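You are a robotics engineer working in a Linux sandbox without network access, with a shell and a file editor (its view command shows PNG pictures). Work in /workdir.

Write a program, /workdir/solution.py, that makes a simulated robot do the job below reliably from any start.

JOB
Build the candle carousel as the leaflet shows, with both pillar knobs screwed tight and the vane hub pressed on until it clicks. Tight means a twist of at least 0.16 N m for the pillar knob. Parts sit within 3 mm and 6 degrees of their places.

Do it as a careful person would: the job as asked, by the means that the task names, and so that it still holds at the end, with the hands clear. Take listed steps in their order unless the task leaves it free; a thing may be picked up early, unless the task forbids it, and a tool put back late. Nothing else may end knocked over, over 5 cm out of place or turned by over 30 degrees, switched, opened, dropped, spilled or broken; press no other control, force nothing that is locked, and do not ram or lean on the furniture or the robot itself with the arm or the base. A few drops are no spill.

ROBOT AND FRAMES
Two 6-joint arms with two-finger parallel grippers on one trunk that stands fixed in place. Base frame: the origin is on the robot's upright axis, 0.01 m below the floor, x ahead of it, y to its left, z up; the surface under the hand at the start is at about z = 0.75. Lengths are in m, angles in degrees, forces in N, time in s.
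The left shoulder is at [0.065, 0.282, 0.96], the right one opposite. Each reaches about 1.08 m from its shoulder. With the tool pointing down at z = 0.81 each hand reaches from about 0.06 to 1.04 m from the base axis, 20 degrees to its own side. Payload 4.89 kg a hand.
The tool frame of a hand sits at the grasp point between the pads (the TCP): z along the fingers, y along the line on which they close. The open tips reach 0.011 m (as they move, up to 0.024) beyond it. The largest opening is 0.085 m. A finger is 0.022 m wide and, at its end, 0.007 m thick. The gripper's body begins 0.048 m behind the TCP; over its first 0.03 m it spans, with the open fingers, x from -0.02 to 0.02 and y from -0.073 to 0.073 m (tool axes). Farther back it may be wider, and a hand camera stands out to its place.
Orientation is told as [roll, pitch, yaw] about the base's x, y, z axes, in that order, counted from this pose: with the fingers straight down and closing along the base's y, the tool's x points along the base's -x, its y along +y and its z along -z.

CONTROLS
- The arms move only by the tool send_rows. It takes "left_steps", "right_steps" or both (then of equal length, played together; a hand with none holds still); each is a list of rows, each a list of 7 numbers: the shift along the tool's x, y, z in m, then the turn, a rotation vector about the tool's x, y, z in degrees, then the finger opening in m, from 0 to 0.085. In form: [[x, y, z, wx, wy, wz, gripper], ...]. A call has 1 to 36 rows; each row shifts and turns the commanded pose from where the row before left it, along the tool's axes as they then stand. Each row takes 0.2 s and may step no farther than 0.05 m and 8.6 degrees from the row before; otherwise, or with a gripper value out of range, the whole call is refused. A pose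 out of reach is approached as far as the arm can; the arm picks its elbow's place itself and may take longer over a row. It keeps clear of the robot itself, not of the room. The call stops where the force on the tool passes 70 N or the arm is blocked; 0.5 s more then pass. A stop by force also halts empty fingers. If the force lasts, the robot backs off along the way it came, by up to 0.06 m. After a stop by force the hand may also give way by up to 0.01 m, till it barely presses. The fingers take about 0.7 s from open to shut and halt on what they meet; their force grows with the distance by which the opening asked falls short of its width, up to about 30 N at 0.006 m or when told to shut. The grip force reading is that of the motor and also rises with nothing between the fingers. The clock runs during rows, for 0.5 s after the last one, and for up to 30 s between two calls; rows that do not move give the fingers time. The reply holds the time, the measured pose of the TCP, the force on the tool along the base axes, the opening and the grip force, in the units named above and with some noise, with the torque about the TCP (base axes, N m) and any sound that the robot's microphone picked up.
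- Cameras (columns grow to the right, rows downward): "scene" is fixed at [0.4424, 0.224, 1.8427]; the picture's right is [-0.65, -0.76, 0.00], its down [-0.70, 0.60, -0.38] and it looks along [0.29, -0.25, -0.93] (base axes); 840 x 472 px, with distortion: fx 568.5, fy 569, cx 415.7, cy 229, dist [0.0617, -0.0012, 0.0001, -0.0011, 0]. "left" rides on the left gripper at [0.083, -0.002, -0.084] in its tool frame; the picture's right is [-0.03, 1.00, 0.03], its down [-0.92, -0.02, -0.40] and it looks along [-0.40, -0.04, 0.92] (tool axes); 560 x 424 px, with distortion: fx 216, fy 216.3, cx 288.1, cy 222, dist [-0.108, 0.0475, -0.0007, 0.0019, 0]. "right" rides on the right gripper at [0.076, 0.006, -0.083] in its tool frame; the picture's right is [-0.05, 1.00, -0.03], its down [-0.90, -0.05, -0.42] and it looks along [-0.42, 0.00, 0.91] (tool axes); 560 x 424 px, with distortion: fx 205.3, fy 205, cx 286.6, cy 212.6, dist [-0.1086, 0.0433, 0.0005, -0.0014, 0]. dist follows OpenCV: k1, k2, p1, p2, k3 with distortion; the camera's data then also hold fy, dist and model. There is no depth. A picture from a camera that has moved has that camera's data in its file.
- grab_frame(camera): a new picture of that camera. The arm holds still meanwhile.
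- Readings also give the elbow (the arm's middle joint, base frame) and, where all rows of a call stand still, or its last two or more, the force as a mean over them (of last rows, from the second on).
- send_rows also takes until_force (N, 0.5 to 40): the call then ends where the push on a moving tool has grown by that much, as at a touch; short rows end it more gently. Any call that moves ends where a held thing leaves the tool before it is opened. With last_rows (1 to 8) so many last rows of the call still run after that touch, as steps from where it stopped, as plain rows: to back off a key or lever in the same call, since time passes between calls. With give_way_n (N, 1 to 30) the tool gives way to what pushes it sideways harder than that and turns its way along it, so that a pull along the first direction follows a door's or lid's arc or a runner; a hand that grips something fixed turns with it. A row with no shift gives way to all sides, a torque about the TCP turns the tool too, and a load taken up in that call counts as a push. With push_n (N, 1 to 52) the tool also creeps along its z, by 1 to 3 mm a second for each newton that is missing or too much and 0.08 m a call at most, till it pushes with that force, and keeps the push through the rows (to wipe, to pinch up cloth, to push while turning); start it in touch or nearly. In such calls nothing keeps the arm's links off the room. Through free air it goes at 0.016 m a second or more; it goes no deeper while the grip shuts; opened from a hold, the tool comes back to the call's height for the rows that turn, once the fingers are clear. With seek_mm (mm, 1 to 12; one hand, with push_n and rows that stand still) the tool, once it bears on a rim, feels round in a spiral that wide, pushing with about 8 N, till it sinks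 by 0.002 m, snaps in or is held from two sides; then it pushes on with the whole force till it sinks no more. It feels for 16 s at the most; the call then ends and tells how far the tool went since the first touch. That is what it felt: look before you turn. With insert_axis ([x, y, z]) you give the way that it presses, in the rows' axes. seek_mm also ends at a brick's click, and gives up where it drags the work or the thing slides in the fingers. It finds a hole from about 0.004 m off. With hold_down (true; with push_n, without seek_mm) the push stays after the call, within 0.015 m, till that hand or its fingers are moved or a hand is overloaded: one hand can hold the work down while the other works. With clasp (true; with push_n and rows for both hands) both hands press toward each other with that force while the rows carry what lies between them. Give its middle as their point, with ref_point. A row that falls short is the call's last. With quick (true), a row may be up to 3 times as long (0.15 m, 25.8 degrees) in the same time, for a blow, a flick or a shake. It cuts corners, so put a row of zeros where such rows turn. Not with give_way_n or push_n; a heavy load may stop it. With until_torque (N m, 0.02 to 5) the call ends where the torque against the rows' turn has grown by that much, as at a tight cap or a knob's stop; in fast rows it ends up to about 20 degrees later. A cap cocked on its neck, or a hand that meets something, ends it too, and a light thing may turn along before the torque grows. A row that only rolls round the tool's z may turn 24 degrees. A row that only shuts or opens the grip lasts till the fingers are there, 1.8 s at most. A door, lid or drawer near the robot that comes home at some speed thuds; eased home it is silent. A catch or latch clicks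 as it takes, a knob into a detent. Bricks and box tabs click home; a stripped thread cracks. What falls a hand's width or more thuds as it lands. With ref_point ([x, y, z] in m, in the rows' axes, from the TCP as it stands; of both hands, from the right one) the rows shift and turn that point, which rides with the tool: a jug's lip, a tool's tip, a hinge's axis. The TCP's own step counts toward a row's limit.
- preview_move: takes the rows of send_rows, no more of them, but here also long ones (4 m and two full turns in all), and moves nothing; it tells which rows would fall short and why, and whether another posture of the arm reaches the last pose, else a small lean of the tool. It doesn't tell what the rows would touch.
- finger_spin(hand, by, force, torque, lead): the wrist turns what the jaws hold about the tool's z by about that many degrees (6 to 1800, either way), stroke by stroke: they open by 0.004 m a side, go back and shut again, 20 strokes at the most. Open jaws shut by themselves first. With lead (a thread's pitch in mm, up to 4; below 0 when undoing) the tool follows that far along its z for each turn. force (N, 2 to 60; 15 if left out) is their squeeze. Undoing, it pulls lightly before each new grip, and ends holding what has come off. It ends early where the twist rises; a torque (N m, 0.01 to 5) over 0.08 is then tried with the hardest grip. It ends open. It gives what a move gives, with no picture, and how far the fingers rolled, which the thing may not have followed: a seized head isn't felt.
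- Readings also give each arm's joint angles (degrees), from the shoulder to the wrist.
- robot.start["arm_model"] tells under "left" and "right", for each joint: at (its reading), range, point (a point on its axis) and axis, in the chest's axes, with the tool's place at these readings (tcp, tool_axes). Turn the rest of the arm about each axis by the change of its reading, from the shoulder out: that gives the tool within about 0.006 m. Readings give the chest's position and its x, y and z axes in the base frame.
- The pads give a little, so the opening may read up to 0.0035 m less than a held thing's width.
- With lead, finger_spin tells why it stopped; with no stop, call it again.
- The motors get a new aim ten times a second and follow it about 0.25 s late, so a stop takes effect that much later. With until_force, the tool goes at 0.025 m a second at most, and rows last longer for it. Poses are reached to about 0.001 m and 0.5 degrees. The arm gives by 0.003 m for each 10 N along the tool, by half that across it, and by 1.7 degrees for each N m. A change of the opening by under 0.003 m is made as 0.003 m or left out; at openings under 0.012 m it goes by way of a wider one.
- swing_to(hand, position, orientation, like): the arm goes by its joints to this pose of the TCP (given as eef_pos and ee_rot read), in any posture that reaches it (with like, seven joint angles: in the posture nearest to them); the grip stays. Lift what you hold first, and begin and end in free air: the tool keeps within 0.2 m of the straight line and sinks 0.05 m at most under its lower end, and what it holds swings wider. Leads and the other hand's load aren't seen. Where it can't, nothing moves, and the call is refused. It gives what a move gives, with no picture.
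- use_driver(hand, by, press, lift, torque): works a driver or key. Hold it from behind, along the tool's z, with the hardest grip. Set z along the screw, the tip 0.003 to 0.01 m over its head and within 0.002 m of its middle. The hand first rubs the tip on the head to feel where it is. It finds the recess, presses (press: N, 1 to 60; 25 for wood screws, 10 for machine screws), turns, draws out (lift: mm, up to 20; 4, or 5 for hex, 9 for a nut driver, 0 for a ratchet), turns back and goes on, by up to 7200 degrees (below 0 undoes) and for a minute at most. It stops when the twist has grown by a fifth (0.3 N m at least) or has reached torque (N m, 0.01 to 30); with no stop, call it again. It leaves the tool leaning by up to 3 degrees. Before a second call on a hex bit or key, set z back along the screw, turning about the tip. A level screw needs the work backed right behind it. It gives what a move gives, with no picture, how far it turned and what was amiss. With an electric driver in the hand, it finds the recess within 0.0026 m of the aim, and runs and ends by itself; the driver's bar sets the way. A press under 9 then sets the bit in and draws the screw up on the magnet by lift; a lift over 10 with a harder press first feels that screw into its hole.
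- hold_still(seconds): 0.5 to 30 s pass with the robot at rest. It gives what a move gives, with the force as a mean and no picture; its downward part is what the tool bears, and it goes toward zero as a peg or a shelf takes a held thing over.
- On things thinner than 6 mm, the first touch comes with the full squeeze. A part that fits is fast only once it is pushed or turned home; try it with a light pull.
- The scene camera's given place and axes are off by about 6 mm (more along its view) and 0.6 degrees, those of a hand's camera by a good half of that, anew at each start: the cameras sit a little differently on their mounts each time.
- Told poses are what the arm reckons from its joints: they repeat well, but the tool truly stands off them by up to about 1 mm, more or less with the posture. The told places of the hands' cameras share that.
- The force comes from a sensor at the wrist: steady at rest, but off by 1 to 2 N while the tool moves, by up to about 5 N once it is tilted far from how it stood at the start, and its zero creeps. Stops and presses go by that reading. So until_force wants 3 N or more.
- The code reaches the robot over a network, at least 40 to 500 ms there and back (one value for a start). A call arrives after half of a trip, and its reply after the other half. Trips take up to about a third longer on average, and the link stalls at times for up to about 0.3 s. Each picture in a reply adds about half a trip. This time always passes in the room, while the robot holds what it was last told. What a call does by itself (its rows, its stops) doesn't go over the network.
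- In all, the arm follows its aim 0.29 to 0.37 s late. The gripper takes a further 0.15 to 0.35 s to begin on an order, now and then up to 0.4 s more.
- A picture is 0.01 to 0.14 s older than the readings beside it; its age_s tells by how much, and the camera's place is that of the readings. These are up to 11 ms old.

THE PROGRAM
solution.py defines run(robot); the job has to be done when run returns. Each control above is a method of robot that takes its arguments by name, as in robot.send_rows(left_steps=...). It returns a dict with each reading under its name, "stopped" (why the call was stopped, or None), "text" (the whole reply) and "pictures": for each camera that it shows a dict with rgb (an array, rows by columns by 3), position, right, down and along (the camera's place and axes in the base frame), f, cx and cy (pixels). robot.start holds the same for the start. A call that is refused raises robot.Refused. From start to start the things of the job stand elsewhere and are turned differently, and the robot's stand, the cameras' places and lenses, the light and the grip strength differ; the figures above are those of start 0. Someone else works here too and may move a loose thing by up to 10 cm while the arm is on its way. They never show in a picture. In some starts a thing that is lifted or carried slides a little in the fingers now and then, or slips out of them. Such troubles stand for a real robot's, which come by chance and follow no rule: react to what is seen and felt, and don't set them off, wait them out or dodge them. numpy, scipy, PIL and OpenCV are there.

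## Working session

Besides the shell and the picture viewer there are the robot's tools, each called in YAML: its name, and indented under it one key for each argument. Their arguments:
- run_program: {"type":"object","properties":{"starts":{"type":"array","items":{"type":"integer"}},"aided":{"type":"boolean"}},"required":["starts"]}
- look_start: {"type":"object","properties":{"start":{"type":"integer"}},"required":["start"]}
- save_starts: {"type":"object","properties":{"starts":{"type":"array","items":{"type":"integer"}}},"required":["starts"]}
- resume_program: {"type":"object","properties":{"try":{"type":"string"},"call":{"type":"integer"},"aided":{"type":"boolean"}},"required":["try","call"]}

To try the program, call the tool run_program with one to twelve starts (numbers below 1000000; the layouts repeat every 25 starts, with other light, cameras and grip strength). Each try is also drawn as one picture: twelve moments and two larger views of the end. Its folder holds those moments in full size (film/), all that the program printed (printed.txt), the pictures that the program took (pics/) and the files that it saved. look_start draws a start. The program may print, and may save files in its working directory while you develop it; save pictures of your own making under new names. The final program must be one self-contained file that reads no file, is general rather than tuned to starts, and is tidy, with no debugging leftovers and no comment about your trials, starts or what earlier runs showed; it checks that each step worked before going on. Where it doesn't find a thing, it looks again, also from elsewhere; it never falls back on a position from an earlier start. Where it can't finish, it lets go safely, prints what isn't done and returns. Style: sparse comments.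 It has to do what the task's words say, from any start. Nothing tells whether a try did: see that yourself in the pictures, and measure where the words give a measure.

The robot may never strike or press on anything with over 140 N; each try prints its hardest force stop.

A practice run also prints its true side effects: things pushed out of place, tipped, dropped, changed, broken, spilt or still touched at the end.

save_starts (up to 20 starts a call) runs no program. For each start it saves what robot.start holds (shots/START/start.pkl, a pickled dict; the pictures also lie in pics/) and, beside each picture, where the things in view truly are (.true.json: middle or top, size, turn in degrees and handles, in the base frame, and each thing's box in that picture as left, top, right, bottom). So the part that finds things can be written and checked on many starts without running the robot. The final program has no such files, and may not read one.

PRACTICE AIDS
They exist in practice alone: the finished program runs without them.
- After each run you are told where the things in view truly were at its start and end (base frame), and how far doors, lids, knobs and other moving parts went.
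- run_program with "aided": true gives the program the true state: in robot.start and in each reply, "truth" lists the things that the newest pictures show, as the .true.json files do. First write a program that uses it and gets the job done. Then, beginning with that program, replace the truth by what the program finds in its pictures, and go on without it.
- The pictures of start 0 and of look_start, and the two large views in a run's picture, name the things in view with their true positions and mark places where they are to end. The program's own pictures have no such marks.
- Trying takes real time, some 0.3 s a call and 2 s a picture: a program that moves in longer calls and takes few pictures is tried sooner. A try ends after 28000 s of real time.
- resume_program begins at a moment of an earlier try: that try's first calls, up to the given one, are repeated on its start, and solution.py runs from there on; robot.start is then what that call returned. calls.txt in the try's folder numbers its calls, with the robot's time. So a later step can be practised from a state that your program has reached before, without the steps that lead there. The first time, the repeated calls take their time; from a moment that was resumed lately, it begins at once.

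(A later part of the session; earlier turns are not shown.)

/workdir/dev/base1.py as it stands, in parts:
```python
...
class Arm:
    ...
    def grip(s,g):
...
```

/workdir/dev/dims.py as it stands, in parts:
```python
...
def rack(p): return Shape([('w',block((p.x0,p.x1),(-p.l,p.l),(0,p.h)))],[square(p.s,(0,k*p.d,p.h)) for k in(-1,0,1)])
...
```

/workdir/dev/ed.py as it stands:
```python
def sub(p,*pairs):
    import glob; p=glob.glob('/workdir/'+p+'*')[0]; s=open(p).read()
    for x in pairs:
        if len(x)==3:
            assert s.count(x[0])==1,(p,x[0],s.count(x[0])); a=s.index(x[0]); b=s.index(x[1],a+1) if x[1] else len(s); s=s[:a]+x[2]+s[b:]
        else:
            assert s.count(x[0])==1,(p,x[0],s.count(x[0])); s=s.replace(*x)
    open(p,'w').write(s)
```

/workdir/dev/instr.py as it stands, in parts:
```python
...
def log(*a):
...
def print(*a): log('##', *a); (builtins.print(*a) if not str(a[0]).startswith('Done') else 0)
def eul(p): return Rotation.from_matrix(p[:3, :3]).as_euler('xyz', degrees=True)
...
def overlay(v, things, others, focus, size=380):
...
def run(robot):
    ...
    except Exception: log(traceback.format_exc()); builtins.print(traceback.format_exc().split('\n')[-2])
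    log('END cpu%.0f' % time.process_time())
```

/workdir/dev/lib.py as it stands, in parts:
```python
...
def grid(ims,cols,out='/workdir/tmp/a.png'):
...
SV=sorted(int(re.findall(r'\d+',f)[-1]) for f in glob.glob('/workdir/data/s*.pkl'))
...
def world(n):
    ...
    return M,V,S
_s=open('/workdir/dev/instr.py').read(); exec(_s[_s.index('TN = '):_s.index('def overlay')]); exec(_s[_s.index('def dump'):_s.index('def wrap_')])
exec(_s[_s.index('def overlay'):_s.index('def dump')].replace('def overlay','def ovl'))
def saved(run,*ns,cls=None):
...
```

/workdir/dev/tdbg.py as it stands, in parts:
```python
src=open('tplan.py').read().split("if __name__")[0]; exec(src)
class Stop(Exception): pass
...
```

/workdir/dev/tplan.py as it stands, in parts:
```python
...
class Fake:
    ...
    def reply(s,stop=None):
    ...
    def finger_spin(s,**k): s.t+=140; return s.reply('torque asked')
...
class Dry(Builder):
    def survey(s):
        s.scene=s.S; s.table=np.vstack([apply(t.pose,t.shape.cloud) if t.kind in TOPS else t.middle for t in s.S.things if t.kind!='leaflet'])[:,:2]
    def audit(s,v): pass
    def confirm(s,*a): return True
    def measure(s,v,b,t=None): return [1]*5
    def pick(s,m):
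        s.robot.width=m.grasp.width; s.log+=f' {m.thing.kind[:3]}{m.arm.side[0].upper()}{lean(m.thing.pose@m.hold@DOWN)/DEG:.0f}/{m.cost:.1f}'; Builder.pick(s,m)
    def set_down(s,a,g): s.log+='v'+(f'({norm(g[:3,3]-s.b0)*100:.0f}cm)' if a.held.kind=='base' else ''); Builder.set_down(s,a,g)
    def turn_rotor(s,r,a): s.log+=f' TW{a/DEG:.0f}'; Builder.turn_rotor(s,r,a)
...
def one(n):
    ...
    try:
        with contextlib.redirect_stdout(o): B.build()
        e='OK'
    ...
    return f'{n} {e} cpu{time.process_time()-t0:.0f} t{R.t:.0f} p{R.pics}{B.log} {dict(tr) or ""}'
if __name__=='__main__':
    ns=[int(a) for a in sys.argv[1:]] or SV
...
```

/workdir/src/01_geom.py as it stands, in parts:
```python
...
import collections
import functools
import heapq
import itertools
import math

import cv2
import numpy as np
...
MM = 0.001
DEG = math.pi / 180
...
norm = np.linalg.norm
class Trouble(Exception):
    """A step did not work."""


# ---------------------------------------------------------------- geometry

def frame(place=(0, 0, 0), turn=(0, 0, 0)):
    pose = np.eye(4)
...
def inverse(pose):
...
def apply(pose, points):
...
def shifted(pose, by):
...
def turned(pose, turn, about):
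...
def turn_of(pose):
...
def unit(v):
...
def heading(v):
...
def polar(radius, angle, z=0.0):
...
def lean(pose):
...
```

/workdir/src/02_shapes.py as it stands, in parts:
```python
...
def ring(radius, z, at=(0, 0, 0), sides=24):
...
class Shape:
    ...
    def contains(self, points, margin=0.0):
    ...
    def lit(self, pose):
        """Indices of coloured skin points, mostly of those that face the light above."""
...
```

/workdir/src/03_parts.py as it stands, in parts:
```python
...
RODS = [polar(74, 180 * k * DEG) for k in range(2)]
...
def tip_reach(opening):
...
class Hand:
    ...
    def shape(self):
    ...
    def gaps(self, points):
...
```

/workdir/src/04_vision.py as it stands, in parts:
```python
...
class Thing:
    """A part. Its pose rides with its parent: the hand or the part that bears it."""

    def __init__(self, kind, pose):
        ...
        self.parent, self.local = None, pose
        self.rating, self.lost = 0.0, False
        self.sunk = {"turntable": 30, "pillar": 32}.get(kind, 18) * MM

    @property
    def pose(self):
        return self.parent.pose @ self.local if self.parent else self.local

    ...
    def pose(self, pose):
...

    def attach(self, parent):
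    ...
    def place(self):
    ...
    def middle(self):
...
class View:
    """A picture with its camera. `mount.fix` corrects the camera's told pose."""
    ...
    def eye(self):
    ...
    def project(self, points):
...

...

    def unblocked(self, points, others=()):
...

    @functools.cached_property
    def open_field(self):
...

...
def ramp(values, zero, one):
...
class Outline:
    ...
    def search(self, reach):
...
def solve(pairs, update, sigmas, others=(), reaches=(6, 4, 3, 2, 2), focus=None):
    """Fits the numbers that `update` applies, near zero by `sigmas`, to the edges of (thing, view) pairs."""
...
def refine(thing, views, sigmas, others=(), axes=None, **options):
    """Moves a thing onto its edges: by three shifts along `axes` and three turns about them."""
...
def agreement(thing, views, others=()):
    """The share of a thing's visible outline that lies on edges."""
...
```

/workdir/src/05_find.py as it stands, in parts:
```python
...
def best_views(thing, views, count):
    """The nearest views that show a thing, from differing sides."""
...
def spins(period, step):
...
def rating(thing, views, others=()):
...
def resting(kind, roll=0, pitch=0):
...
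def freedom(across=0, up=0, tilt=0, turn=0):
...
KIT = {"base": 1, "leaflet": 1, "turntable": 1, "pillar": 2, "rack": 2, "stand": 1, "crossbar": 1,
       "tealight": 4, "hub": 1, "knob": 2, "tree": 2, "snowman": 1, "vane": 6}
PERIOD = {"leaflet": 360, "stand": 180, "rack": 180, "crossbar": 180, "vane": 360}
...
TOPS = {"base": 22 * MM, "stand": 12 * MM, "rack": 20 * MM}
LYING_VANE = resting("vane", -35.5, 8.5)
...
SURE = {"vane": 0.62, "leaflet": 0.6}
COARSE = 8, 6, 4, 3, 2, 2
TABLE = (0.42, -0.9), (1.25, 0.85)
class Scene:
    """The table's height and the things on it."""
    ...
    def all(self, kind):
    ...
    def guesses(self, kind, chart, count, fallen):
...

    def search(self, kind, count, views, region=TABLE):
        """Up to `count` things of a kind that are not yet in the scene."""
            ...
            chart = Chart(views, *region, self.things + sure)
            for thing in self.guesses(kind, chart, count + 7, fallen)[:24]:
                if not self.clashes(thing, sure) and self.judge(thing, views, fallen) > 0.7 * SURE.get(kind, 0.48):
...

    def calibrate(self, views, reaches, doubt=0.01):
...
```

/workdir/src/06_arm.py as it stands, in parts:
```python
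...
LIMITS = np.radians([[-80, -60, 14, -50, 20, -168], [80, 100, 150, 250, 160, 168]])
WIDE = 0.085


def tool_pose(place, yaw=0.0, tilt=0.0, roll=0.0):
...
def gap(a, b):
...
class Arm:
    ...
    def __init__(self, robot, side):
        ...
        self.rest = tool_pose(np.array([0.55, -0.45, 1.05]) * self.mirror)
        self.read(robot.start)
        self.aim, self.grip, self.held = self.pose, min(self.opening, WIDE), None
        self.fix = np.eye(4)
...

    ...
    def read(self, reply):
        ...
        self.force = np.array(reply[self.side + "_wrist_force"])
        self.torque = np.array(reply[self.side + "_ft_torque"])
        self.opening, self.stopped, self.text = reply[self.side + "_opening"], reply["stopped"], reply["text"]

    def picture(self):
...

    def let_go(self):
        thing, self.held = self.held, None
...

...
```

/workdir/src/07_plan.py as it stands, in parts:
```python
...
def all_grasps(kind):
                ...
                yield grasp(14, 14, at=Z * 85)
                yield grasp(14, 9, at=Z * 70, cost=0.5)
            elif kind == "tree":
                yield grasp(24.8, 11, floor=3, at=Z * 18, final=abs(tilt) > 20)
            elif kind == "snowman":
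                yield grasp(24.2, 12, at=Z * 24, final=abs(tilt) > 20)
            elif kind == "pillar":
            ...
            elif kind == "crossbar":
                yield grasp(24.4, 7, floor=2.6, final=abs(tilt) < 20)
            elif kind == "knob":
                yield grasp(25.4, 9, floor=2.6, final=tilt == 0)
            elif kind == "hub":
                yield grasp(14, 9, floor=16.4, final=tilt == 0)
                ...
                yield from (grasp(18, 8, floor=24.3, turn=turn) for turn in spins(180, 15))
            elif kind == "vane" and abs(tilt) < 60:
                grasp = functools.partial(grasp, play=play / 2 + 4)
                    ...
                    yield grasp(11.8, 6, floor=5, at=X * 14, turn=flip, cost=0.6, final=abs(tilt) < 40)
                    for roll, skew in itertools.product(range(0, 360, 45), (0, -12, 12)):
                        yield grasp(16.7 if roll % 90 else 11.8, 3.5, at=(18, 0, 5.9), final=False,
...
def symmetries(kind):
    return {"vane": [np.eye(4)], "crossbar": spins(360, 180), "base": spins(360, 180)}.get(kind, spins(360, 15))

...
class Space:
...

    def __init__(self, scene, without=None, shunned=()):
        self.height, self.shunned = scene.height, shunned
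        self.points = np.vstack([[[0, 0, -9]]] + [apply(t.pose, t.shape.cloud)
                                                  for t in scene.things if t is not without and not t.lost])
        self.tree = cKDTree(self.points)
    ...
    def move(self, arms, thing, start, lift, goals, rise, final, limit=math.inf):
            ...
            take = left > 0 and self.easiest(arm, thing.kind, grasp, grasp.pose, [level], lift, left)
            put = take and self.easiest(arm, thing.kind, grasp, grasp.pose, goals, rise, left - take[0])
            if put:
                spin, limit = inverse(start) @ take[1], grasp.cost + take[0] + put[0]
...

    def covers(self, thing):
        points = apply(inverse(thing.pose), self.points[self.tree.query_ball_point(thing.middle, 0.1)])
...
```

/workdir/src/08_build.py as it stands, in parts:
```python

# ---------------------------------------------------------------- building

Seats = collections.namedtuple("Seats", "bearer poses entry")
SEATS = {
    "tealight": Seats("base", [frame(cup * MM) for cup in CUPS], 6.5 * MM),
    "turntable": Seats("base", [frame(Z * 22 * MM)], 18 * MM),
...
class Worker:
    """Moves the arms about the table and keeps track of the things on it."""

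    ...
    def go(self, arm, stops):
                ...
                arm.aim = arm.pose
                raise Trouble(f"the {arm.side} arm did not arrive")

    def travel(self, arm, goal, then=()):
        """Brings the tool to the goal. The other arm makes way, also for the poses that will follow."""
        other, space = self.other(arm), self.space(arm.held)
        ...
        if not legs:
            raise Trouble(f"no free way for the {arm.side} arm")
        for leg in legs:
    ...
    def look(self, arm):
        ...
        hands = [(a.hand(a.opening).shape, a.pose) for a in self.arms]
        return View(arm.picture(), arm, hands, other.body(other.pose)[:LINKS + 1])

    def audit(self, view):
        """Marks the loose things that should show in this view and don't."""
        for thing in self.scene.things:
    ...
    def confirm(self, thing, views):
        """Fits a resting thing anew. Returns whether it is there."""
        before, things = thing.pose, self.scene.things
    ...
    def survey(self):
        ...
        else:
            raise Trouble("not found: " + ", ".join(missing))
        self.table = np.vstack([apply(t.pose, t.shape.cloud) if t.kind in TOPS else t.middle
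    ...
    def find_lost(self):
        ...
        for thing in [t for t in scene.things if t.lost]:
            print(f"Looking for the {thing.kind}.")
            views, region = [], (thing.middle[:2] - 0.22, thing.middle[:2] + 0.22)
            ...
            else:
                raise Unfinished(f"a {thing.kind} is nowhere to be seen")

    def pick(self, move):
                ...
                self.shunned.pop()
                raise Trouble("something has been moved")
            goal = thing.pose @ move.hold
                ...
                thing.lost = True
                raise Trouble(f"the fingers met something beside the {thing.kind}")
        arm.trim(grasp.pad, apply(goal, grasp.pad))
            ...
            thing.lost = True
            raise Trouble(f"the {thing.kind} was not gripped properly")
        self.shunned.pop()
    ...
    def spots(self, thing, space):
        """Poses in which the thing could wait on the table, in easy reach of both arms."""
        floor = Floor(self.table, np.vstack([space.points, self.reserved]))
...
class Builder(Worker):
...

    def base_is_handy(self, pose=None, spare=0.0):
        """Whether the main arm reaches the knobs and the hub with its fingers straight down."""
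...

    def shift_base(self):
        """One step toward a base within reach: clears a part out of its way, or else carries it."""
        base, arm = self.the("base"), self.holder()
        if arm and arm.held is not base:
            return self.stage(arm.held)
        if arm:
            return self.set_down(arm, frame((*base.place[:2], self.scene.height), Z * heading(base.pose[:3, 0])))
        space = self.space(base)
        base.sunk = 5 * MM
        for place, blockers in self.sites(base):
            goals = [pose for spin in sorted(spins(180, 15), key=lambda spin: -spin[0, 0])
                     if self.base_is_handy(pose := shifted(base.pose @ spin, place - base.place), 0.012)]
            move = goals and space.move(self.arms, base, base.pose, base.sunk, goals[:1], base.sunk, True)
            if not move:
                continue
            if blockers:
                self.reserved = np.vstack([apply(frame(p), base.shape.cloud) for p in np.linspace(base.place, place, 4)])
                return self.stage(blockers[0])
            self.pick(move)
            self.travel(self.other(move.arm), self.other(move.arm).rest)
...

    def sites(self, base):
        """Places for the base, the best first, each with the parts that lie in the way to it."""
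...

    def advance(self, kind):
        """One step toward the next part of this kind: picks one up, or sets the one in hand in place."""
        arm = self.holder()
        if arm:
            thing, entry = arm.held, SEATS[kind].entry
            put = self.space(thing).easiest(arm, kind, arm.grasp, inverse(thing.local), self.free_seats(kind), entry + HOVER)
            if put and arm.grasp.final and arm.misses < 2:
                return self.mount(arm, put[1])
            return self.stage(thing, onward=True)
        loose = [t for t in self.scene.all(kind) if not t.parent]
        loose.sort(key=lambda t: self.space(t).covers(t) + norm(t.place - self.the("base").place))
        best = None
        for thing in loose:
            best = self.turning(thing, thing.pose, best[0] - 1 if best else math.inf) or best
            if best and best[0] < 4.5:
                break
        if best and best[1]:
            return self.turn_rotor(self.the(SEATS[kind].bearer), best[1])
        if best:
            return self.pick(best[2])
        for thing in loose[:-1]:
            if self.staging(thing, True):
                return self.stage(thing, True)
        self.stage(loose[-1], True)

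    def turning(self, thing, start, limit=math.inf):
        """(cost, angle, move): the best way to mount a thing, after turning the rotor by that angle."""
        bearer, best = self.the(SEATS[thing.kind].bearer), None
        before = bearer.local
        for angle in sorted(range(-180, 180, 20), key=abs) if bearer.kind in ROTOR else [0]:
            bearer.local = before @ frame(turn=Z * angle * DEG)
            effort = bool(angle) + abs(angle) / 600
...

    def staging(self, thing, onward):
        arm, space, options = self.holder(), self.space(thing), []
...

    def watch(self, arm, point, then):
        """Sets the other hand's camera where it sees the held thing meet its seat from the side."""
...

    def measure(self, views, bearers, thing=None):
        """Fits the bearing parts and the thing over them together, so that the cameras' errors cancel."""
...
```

View /workdir/tmp/a.png

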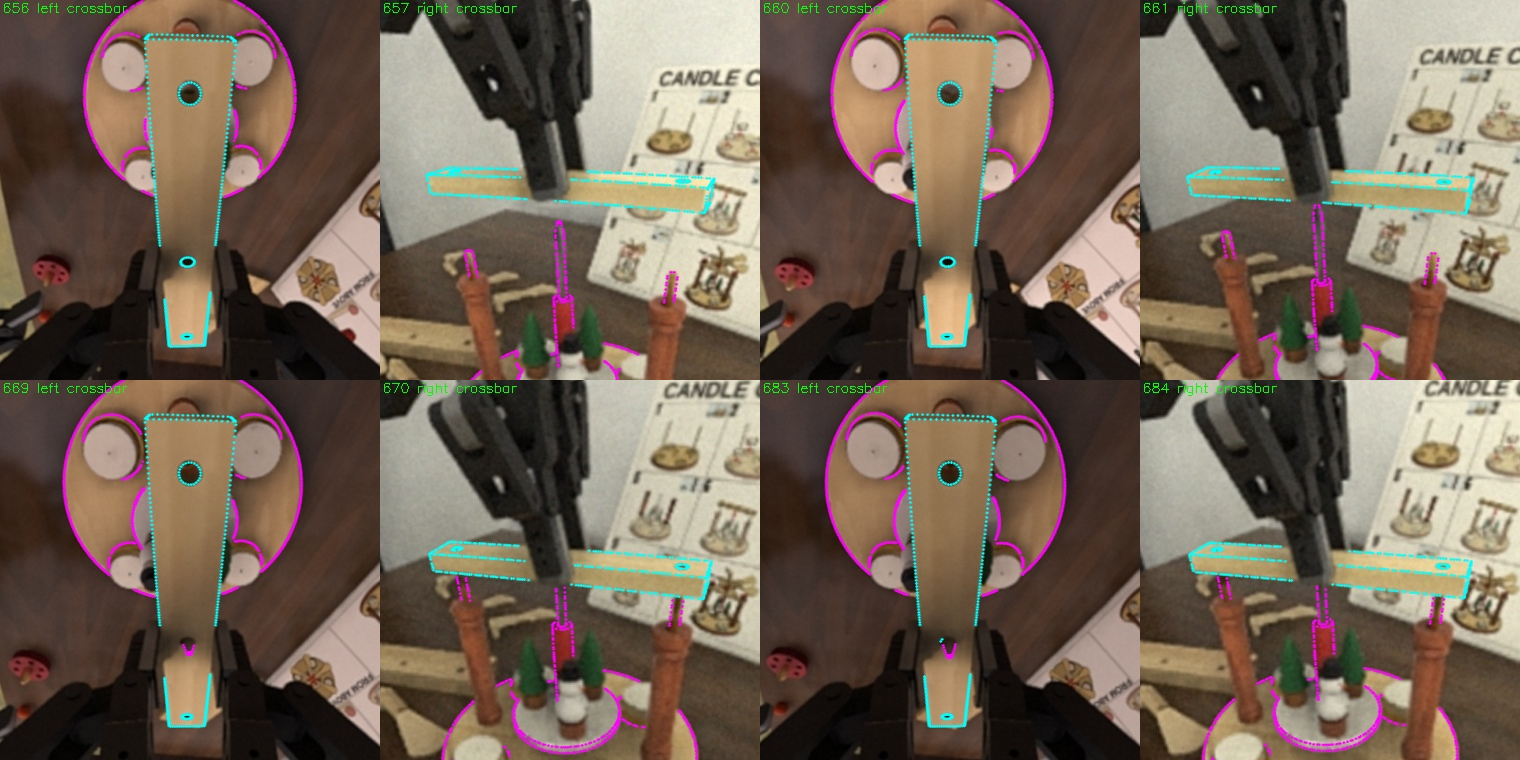

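```bash
cd /workdir/dev; cat > t2.py <<'EOF'
src=open('tplan.py').read().split("if __name__")[0]; exec(src)
def two(n):
    M,V,S=world(n); R=Fake(V); B=Dry(R); B.S=S; B.survey(); out=[]; ims=[]
    for t in S.things:
        if t.kind not in SEATS: continue
        done=LEAFLET[:LEAFLET.index(t.kind)]
        sp=Space(Scene(S.height,[u for u in S.things if u.kind not in done]),t); ok=False
        for a in B.arms:
            for g in grasps(t.kind,a):
                if not ok and sp.easiest(a,t.kind,g,g.pose,[t.pose],t.sunk): ok=True
        if not ok:
            best=[]
            for a in B.arms:
                for g in grasps(t.kind,a):
                    for s in symmetries(t.kind):
                        p=t.pose@s@g.pose
                        if a.joints(p) is not None:
                            G=sp.gaps(a,p,g.wide)-NEEDED; best.append((round(G.min()/MM,1),int(G.argmin()),a.side,eul(g.pose@DOWN).round().tolist(),a.joints(shifted(p,Z*t.sunk)) is not None,a.joints(backed(p)) is not None))
            out.append(f'{n} {t.kind} {t.place} {eul(t.pose)} {sorted(best)[::-1][:2]}'); ims+=[overlay(v,[t],size=300,pad=25) for v in best_views(t,V,2)]
    return out,ims
import multiprocessing as mp
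I=[]
for o,ims in mp.get_context('fork').Pool(2).imap(two,[int(a) for a in sys.argv[1:]] or SV):
    I+=ims
    for l in o: print(l)
if I: grid(I,6)
EOF
python3 t2.py
```

```text
100 vane [0.6603 0.3469 0.7485] [ -74.9   -5.3 -105.6] [(np.float64(-1.8), 1, 'right', [102.0, -2.0, 12.0], True, True), (np.float64(-1.8), 1, 'left', [102.0, -2.0, 12.0], True, True)]
101 vane [0.7154 0.0658 0.7497] [-32.8   8.2  82.6] [(np.float64(-2.6), 1, 'right', [-38.0, 29.0, 159.0], True, True), (np.float64(-2.6), 1, 'left', [-38.0, 29.0, 159.0], True, True)]
105 vane [0.6623 0.4034 0.7441] [ -55.6    2.  -160.8] [(np.float64(-1.9), 1, 'left', [-78.0, -2.0, -168.0], True, True), (np.float64(-1.9), 1, 'left', [-90.0, 0.0, 168.0], True, True)]
106 vane [0.9045 0.4029 0.758 ] [-35.3   9.   75.1] [(np.float64(-1.1), 1, 'left', [-62.0, 18.0, 150.0], True, False), (np.float64(-1.1), 0, 'left', [62.0, -18.0, -30.0], True, False)]
107 vane [1.0252 0.0714 0.7515] [ -36.8    8.7 -104.6] [(np.float64(-0.7), 1, 'left', [78.0, -2.0, -12.0], True, True), (np.float64(-0.7), 0, 'left', [-78.0, 2.0, 168.0], True, True)]
108 vane [0.5738 0.3304 0.7555] [-33.8   8.7 -87.3] [(np.float64(-1.0), 6, 'right', [78.0, -2.0, -12.0], True, True), (np.float64(-1.0), 6, 'left', [78.0, -2.0, -12.0], True, False)]
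110 vane [1.0411 0.1785 0.7588] [-36.1   8.8 -98.9] [(np.float64(-1.2), 6, 'left', [78.0, -2.0, -12.0], True, True), (np.float64(-1.2), 2, 'left', [-78.0, 2.0, 168.0], True, True)]
111 vane [0.6181 0.1245 0.7561] [ -35.7    9.  -106.2] [(np.float64(-0.6), 6, 'right', [78.0, -2.0, -12.0], True, True), (np.float64(-0.6), 6, 'left', [78.0, -2.0, -12.0], True, True)]
112 tree [ 1.0253 -0.0253  0.7476] [0. 0. 0.] [(np.float64(-10.1), 13, 'left', [0.0, -45.0, 0.0], True, True), (np.float64(-10.1), 13, 'left', [0.0, -45.0, 0.0], True, True)]
112 vane [0.7188 0.0435 0.7591] [-34.1   8.6  69.7] [(np.float64(-1.1), 1, 'left', [60.0, 13.0, 21.0], True, True), (np.float64(-1.1), 0, 'left', [-60.0, -13.0, -159.0], True, True)]
118 turntable [ 1.1086 -0.1323  0.7336] [ 0.   0.  31.7] [(np.float64(-16.1), 14, 'right', [0.0, -65.0, 0.0], True, True), (np.float64(-16.1), 14, 'right', [0.0, -65.0, 0.0], True, True)]
121 vane [0.7488 0.1483 0.7558] [-35.7   8.1   3.3] [(np.float64(-1.5), 6, 'right', [78.0, -2.0, -12.0], True, True), (np.float64(-1.5), 6, 'left', [78.0, -2.0, -12.0], True, True)]
121 vane [0.9479 0.2664 0.7574] [-34.2   8.5  67.1] [(np.float64(-1.8), 1, 'left', [-55.0, 30.0, 145.0], True, True), (np.float64(-1.8), 1, 'left', [-60.0, 35.0, 135.0], True, True)]
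123 vane [1.0607 0.1682 0.7552] [-37.3   8.9 -91.1] [(np.float64(-0.7), 1, 'left', [78.0, -2.0, -12.0], True, True), (np.float64(-0.7), 0, 'left', [-78.0, 2.0, 168.0], True, True)]
```

View /workdir/tmp/a.png

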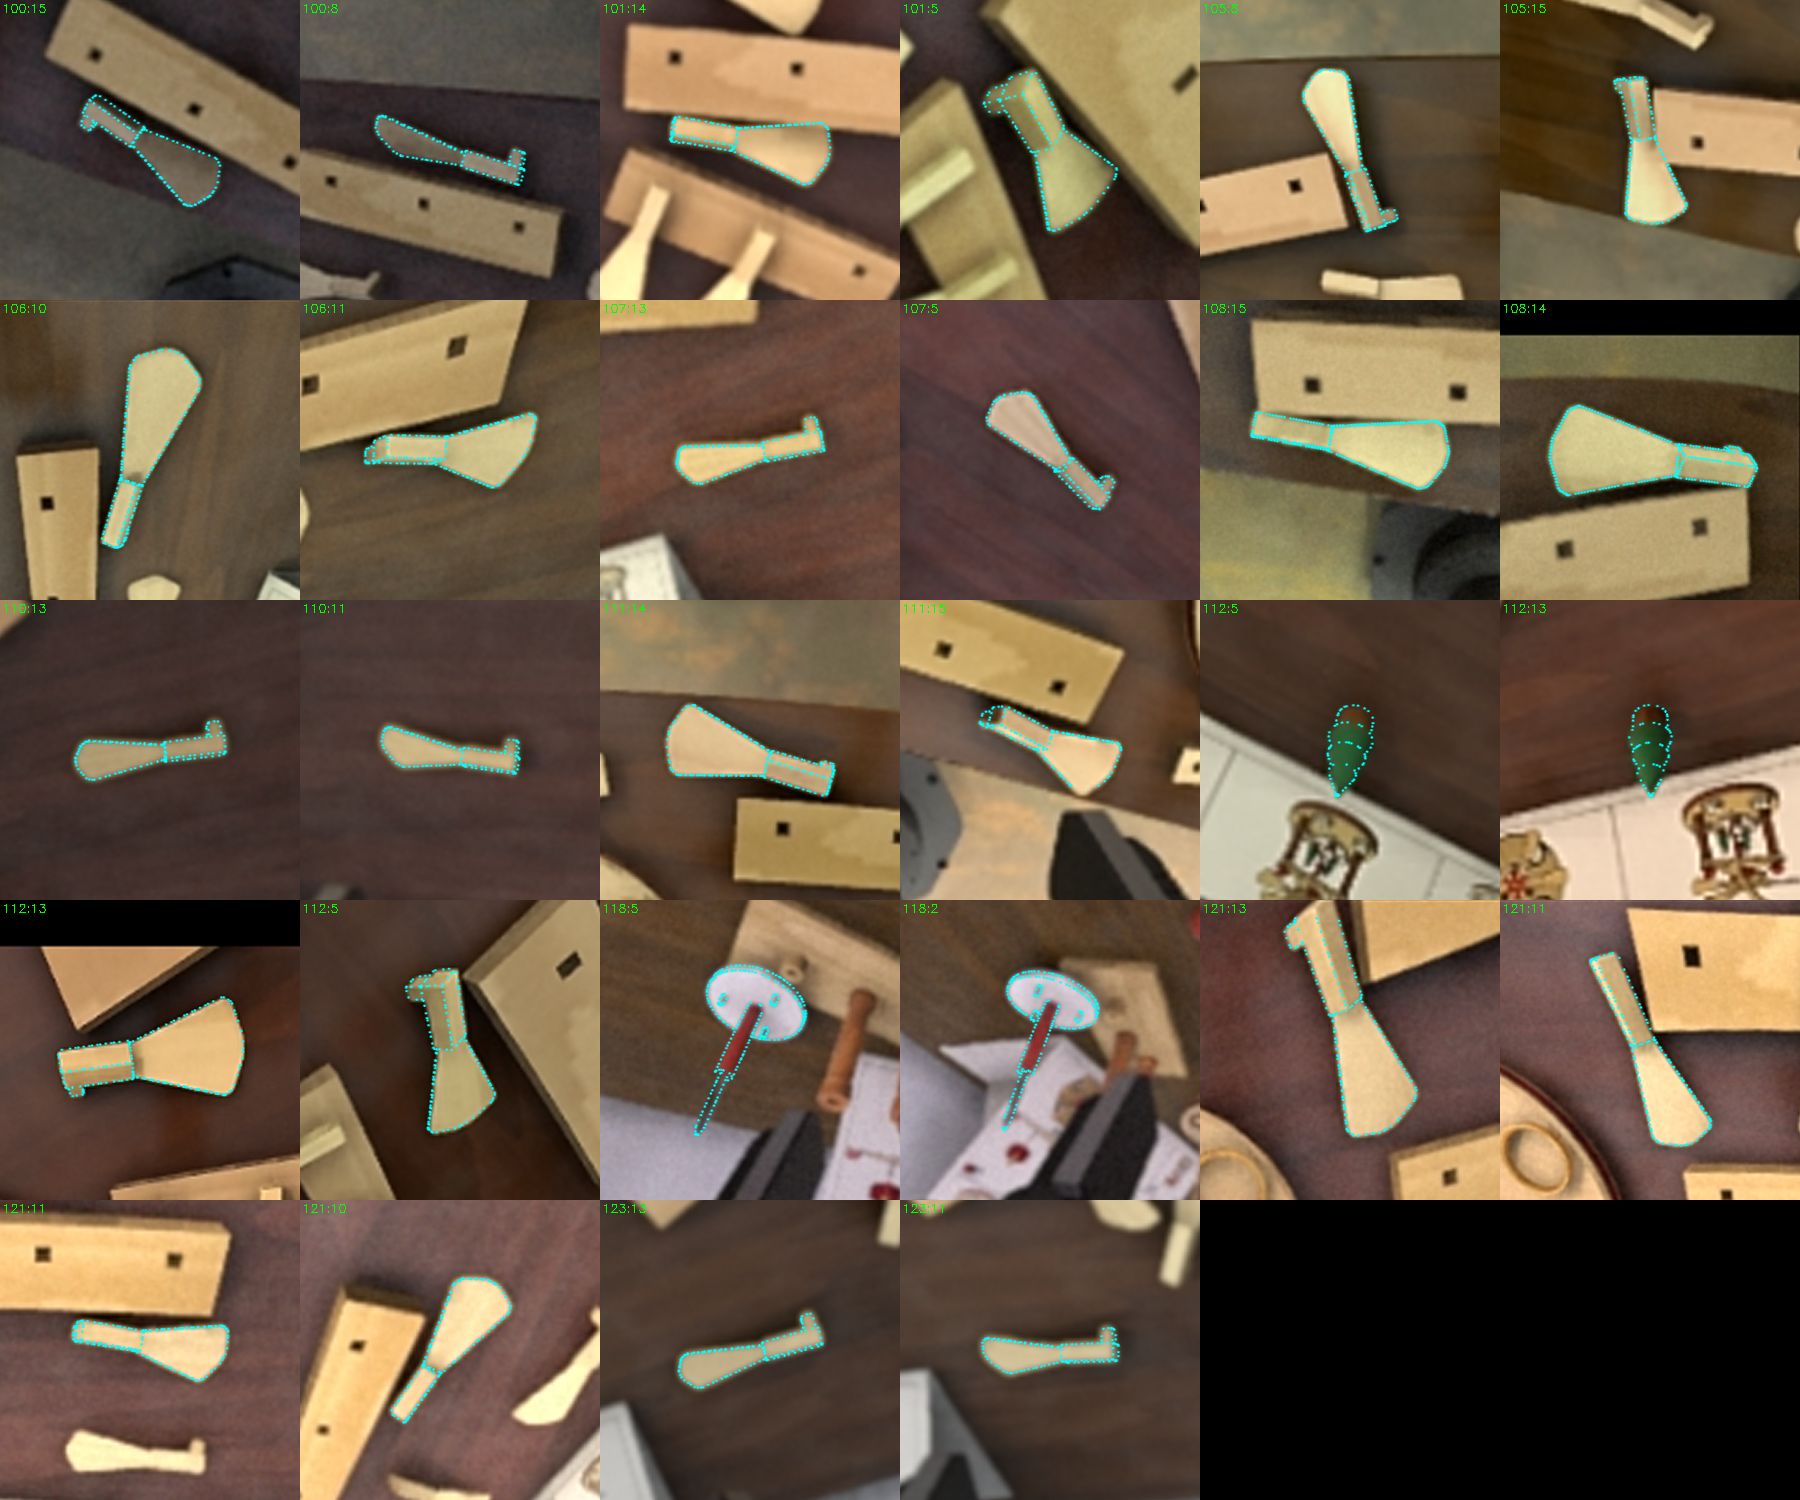

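```bash
cd /workdir/dev; cat > t1.py <<'EOF'
src=open('tplan.py').read().split("if __name__")[0]; exec(src)
ims=[]
for n,k in((112,'tree'),(118,'turntable')):
    M,V,S=world(n); R=Fake(V); B=Dry(R); B.S=S; B.survey(); t=max(S.all(k),key=lambda t:t.place[0]); sp=Space(Scene(S.height,[]))
    one={u:Space(Scene(S.height,[u])) for u in S.things if u is not t}; C=collections.Counter()
    for a in B.arms:
        for g in grasps(k,a):
            for s in symmetries(k):
                p=t.pose@s@g.pose
                if sp.cost(a,p,g,t.sunk,99)<99: C[a.side,round(lean(p@DOWN)/DEG),tuple(u.kind for u in one if one[u].cost(a,p,g,t.sunk,99)>99)]+=1
    print(n,dict(C))
    im=np.zeros((400,700,3),np.uint8)
    for u in S.things:
        for p in apply(u.pose,u.shape.cloud): cv2.circle(im,(int(350-p[1]*500),int(650-p[0]*500)),1,(0,0,255) if u is t else (200,200,200),-1)
    ims.append(im)
grid(ims,2)
EOF
python3 t1.py
```

```text
112 {('right', 35, ('base', 'pillar')): 4, ('right', 45, ('base', 'pillar', 'pillar')): 6, ('right', 45, ('base',)): 2, ('right', 45, ('base', 'pillar')): 2, ('right', 55, ('base', 'pillar', 'pillar')): 4, ('left', 45, ('vane',)): 4, ('left', 55, ('rack', 'vane')): 2}
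118 {('right', 65, ('tree', 'snowman')): 2}
```

View /workdir/tmp/a.png

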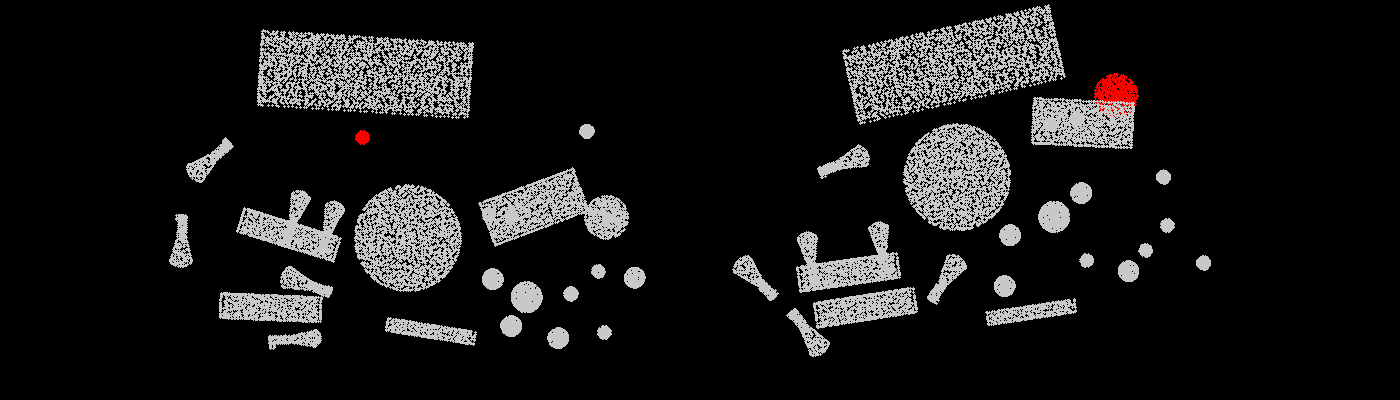

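```bash
cd /workdir/dev; ls ../runs/027_start102/v | sort -n | tr '\n' ' ' | cut -c1-300; cat > t1.py <<'EOF'
exec(open('lib.py').read())
ims=[]; B,_=saved('027_start102',84); t=B.the('crossbar'); c=[]
for f in glob.glob('../runs/027_start102/v/*'):
    n=int(f.split('/')[-1][:-4])
    if n>54:
        _,V=saved('027_start102',n); v=V[0]; e=apply(inverse(t.pose),v.eye)
        if v.unblocked(apply(t.pose,t.shape.skin[:30])).mean()>.8: c.append((e[2]/norm(e)**3,n,v))
c.sort(key=lambda x:x[0])
for s,n,v in c[:3]+c[-3:]:
    k=4; Xs,Ys=np.meshgrid(np.arange(-95,95,1/k),np.arange(-20,20,1/k)); print(s,n)
    ims.append(cv2.remap(v.rgb,np.float32(v.project(apply(t.pose,np.dstack([Xs,Ys,Xs*0+12*(s>0)])*MM))),None,cv2.INTER_CUBIC)[:,:,::-1].copy())
grid([ims[i] for i in(0,3,1,4,2,5)],2)
EOF
python3 t1.py
```

```text
6.pkl 8.pkl 10.pkl 12.pkl 14.pkl 16.pkl 18.pkl 20.pkl 23.pkl 25.pkl 27.pkl 29.pkl 31.pkl 33.pkl 35.pkl 37.pkl 44.pkl 47.pkl 58.pkl 62.pkl 64.pkl 68.pkl 71.pkl 84.pkl 88.pkl 91.pkl 103.pkl 104.pkl 106.pkl 107.pkl 115.pkl 116.pkl 120.pkl 123.pkl 135.pkl 136.pkl 139.pkl 140.pkl 145.pkl 146.pkl 150.pkl 
-4.877346309654965 62
-3.585536760475397 526
-0.12992272715071615 58
8.524631667523145 103
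9.239643763690099 106
10.845100129830145 84
```

View /workdir/tmp/a.png

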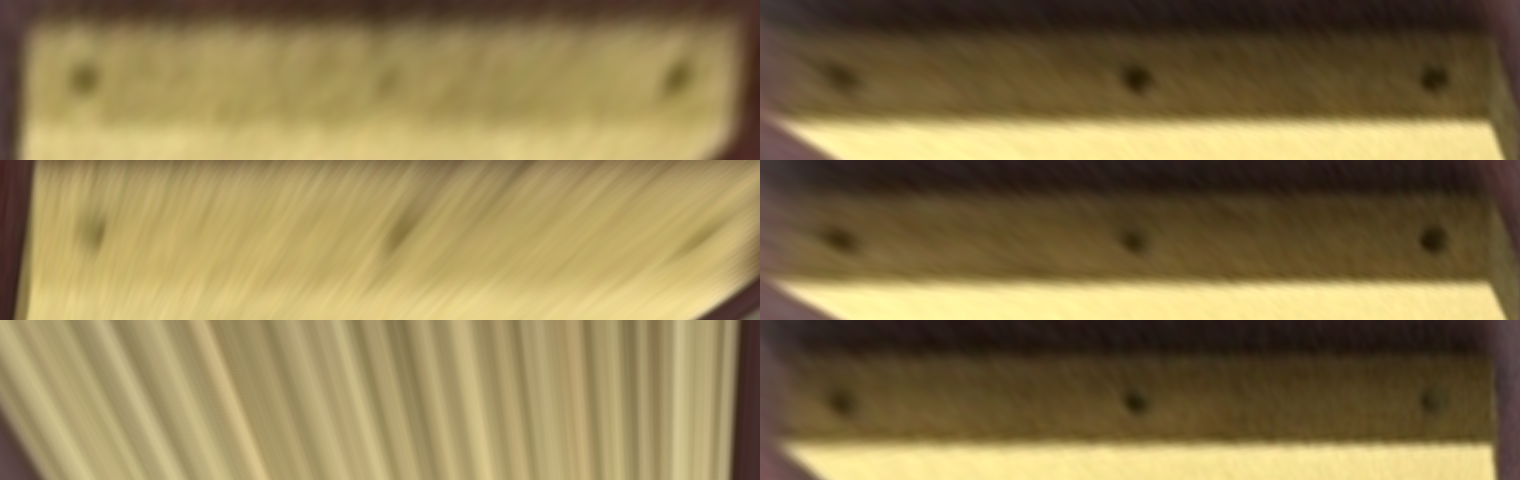

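```bash
cd /workdir; git init -q . 2>/dev/null; printf 'runs\nshots\ndata\ntmp\nstart*\nlook*\n' > .gitignore; git add src dev/*.py dev/*.sh 2>/dev/null; git commit -qm a 2>/dev/null; python3 - <<'EOF'
exec(open('dev/ed.py').read())
sub('src/01',('''    """A step did not work."""
''','''    """A step did not work."""


class Unfinished(Exception):
    """The job can't be finished."""
'''))
sub('src/06',('WIDE = 0.085\n','WIDE = 0.085\nARM_BALLS = 32\n'),
('        self.read(robot.start)\n','        self.clicks, self.misses, self.grasp, self.hold = 0, 0, None, None\n        self.read(robot.start)\n'),
('''        self.torque = np.array(reply[self.side + "_ft_torque"])
        self.opening, self.stopped, self.text = reply[self.side + "_opening"], reply["stopped"], reply["text"]
''','''        self.opening, self.stopped = reply[self.side + "_opening"], reply["stopped"]
        self.clicks += bool(re.search("heard:.*(snap|click)", reply["text"]))
'''),
('''    def let_go(self):''','''    def settle(self):
        """The pads centre what they hold: it can only slide and turn between them."""
        pad = frame(self.grasp.pad)
        slide = inverse(pad) @ self.held.local @ self.hold @ pad
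        self.held.local = pad @ frame(slide[:3, 3] * (1, 0, 1), turn_of(slide) * Y) @ inverse(self.hold @ pad)

    def seek(self):
        self.follow([self.aim] * 2, push_n=8, seek_mm=3, insert_axis=(-self.aim[2, :3]).tolist())

    def spin(self, **order):
        self.read(self.robot.finger_spin(hand=self.side, **order))
        self.aim = self.pose

    def let_go(self):'''))
sub('src/01',('import math\n','import math\nimport re\n'))
sub('src/07',('''                yield grasp(14, 9, at=Z * 70, cost=0.5)
            elif kind == "tree":''','''                yield grasp(14, 9, at=Z * 70, cost=0.5)
                yield grasp(5.6, 7, at=Z * 135, cost=1.5, play=play + 8)
            elif kind == "tree":'''),
('''final=abs(tilt) > 20)
            elif kind == "snowman":''','''final=abs(tilt) > 20)
                yield grasp(21, 6, at=Z * 31, cost=2, play=play + 4, final=False)
            elif kind == "snowman":'''),
('''final=abs(tilt) < 20)
''','''final=abs(tilt) < 20)
                for roll in (-110, -90, -70, 70, 90, 110):
                    yield grasp(14, 3, at=Z * 6, turn=frame(turn=X * roll * DEG), play=play + 6, final=False)
'''),
('''            elif kind == "vane" and abs(tilt) < 60:''','''            elif kind == "rack" and abs(tilt) < 50:
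                yield from (grasp(48, 8, floor=10, at=Y * y, turn=frame(turn=Z * 90 * DEG), cost=abs(y) / 100)
                            for y in range(-88, 89, 22))
            elif kind == "vane" and abs(tilt) < 60:'''),
('                    for roll, skew in itertools.product(','@functools','''                    for roll in np.arange(0, 360, 7.5) * DEG if play < 10 and abs(tilt) < 40 else []:
                        yield grasp(11.8 * (abs(math.cos(roll)) + abs(math.sin(roll))), 3.5, at=(18, 0, 5.9),
                                    turn=frame(turn=X * roll) @ flip, cost=1 + abs(math.sin(2 * roll)) / 2, final=False)


'''),
('''    return {"vane": [np.eye(4)], "crossbar": spins(360, 180), "base": spins(360, 180)}.get(kind, spins(360, 15))''',
'''    return [np.eye(4)] if kind == "vane" else spins(360, 180 if kind in ("crossbar", "base", "rack") else 15)'''),
('def __init__(self, scene, without=None, shunned=()):','def __init__(self, scene, without=(), shunned=()):'),
('if t is not without and not t.lost','if t not in without and not t.lost'),
('''    def covers(self, thing):''','''    def grip(self, arms, thing):
        """The best way to take a thing and put it back, or None."""
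        return self.move(arms, thing, thing.pose, thing.sunk, None, 0, False)

    def covers(self, thing):'''),
('''            put = take and self.easiest(arm, thing.kind, grasp, grasp.pose, goals, rise, left - take[0])
''','''            put = take and (self.easiest(arm, thing.kind, grasp, grasp.pose, goals, rise, left - take[0])
                            if goals else (0, take[1]))
'''))
EOF
cat > src/08_work.py <<'EOF'


# ---------------------------------------------------------------- handling

SURVEY = [(0.70, -0.50, 0, 0), (0.88, -0.52, 0, 20), (0.84, -0.42, 90, 25), (0.88, -0.25, 10, 20),
          (0.82, -0.28, -90, 10), (0.85, -0.05, 30, 20), (0.70, -0.08, 0, -5), (0.68, -0.25, 165, 0)]
LEAFLET = ["tealight", "turntable", "tree", "snowman", "pillar", "crossbar", "knob", "hub", "vane"]
HOVER = 18 * MM
RACK_LEEWAY = 40 * MM


class Worker:
    """Moves the arms about the table and keeps track of the things on it."""

    def __init__(self, robot):
        self.robot, self.scene = robot, Scene()
        self.arms = [Arm(robot, side) for side in ("right", "left")]
        self.main, self.table = self.arms[0], None
        self.start_afresh()

    def start_afresh(self):
        self.shunned, self.reserved = [], np.zeros((0, 3))
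        for thing in self.scene.things:
            thing.alarms = 0

    def other(self, arm):
        return self.arms[arm is self.arms[0]]

    def the(self, kind):
        return self.scene.all(kind)[0]

    def space(self, *without):
        return Space(self.scene, without, self.shunned)

    def holder(self):
        return next((arm for arm in self.arms if arm.held), None)

    def go(self, arm, stops):
        poses = [pose for a, b in zip([arm.aim] + stops, stops) for pose in arm.glide(a, b)]
        if poses and (not arm.follow(poses) or gap(arm.pose, stops[-1])[0] > 8 * MM):
            arm.follow([arm.aim] * 3)
            if gap(arm.pose, stops[-1])[0] > 8 * MM:
                arm.aim = arm.pose
                raise Trouble(f"the {arm.side} arm did not arrive")

    def travel(self, arm, goal, then=()):
        """Brings the tool to the goal. The other arm makes way, also for the poses that will follow."""
        other, space = self.other(arm), self.space(arm.held)
        lowest = 0.21 * any(t.lost for t in self.scene.things)
        balls = other.body(other.aim)
        legs = apart(arm, [goal, *then], balls) and space.route(arm, goal, lowest, balls)
        if not legs and gap(other.aim, other.rest)[0] > 0.01:
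            for leg in self.space(other.held).route(other, other.rest, lowest, arm.body(arm.aim)) or []:
                self.go(other, leg)
            balls = other.body(other.aim)
            legs = apart(arm, [goal, *then], balls) and space.route(arm, goal, lowest, balls)
        if not legs:
            raise Trouble(f"no free way for the {arm.side} arm")
        for leg in legs:
            self.go(arm, leg)

    def look(self, arm):
        other = self.other(arm)
        hands = [(a.hand(a.opening).shape, a.pose) for a in self.arms]
        return View(arm.picture(), arm, hands, other.body(other.pose)[:ARM_BALLS])

    def audit(self, view):
        """Marks the loose things that should show in this view and don't."""
        for thing in self.scene.things:
            if not (thing.parent or thing.alarms or thing.kind == "leaflet") and norm(view.eye - thing.middle) < 0.4:
                others, before = [t for t in self.scene.things if t is not thing], thing.pose
                points = apply(before, thing.shape.skin[thing.shape.lit(before)[:24]])
                if view.unblocked(points, others).mean() > 0.8 and rating(thing, [view], others) < 0.2:
                    thing.lost |= not self.confirm(thing, [view])
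                    if gap(before, thing.pose)[0] < 5 * MM:
                        thing.pose = before

    def confirm(self, thing, views):
        """Fits a resting thing anew. Returns whether it is there."""
        before, things = thing.pose, self.scene.things
        turn = 5 * (len(symmetries(thing.kind)) < 3 or thing.kind == "hub" or lean(before) > 20 * DEG)
        if refine(thing, views, freedom(3, 0, 0, turn), things) > 0.6:
            return True
        if rating(thing, views, things) > 0.55 * SURE.get(thing.kind, 0.48):
            return True
        thing.pose = before
        return False

    def photograph(self, turn=0.0):
        views = []
        for arm in self.arms:
            goals = [tool_pose(np.array([x, y, 1.0]) * arm.mirror, (yaw - turn) * DEG * arm.mirror[1], tilt * DEG)
                     for x, y, yaw, tilt in SURVEY]
            for goal in goals + [arm.rest]:
                arm.grip = 0 if arm.held else WIDE
                if self.table is None:
                    self.go(arm, [goal])
                elif arm.joints(goal) is not None and self.space(arm.held).room(arm, goal) > TRANSIT:
                    self.travel(arm, goal)
                if goal is not arm.rest:
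                    views.append(self.look(arm))
        return views

    def survey(self):
        scene, views = self.scene, []
        for arm in self.arms:
            self.go(arm, [arm.rest])
        for turn in (0, 35, 70):
            views += self.photograph(turn)
            scene.survey(views)
            missing = [kind for kind in ["base", *LEAFLET] if len(scene.all(kind)) < KIT[kind]]
            if not missing:
                break
        else:
            raise Unfinished("not found: " + ", ".join(missing))
        self.table = np.vstack([apply(t.pose, t.shape.cloud) if t.kind in TOPS else t.middle
                                for t in scene.things if t.kind != "leaflet"])[:, :2]
        self.main = min(self.arms, key=lambda arm: norm(self.the("turntable").place - arm.root))
        rise = self.feel_table() - scene.height
        if abs(rise) < 6 * MM:
            scene.height += rise
            for thing in scene.things:
                thing.pose = shifted(thing.pose, Z * rise)
        scene.calibrate(views, (3, 2, 2), 1e-6)
        for thing in scene.things:
            tilt = 4 * (lean(thing.pose) > DEG or thing.kind == "vane")
            refine(thing, best_views(thing, views, 5), freedom(2, tilt / 2, tilt, 2), scene.things, reaches=(3, 2, 2))

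    def feel_table(self):
        arm, space = self.other(self.main), self.space()
        floor = Floor(self.table, space.points)
        distance = norm(floor.spots - arm.root[:2], axis=1)
        spot = floor.spots[(np.minimum(floor.room(np.zeros((1, 3))), 0.06) - abs(distance - 0.78) / 5).argmax()]
        arm.grip = 0.02
        place = np.array([*spot, self.scene.height + tip_reach(arm.grip) + 0.03])
        self.travel(arm, tool_pose(place, heading(place - arm.root)))
        arm.shift(-Z * 0.02, until_force=5)
        arm.shift(-Z * 0.02, MM, until_force=3)
        height = arm.pose[2, 3] - tip_reach(arm.grip)
        arm.shift(Z * 0.03)
        return height

    def peer(self, point, views):
        """Looks at a point from a side that these views don't have."""
        sights = [unit(point - view.eye) for view in views]
        options = []
        for arm in self.arms:
            for pose, sight in outlooks(arm, point, (45, 60, 75), (0.3, 0.36, 0.42)):
                if not arm.held and pose[2, 3] > self.scene.height + 0.2:
                    novelty = min([0.8] + [norm(unit(sight) - s) for s in sights])
                    options.append((6 * norm(sight) - 3 * novelty + arm.effort(pose), arm, pose))
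        space = self.space()
        for _, arm, pose in sorted(options, key=lambda option: option[0]):
            arm.grip = WIDE
            if space.room(arm, pose) > TRANSIT:
                with contextlib.suppress(Trouble):
                    self.travel(arm, pose)
                    return self.look(arm)
        raise Trouble("there is no free place to look from")

    def find_lost(self):
        scene = self.scene
        for thing in [t for t in scene.things if t.lost]:
            print(f"Looking for the {thing.kind}.")
            point = np.array([*thing.middle[:2], scene.height])
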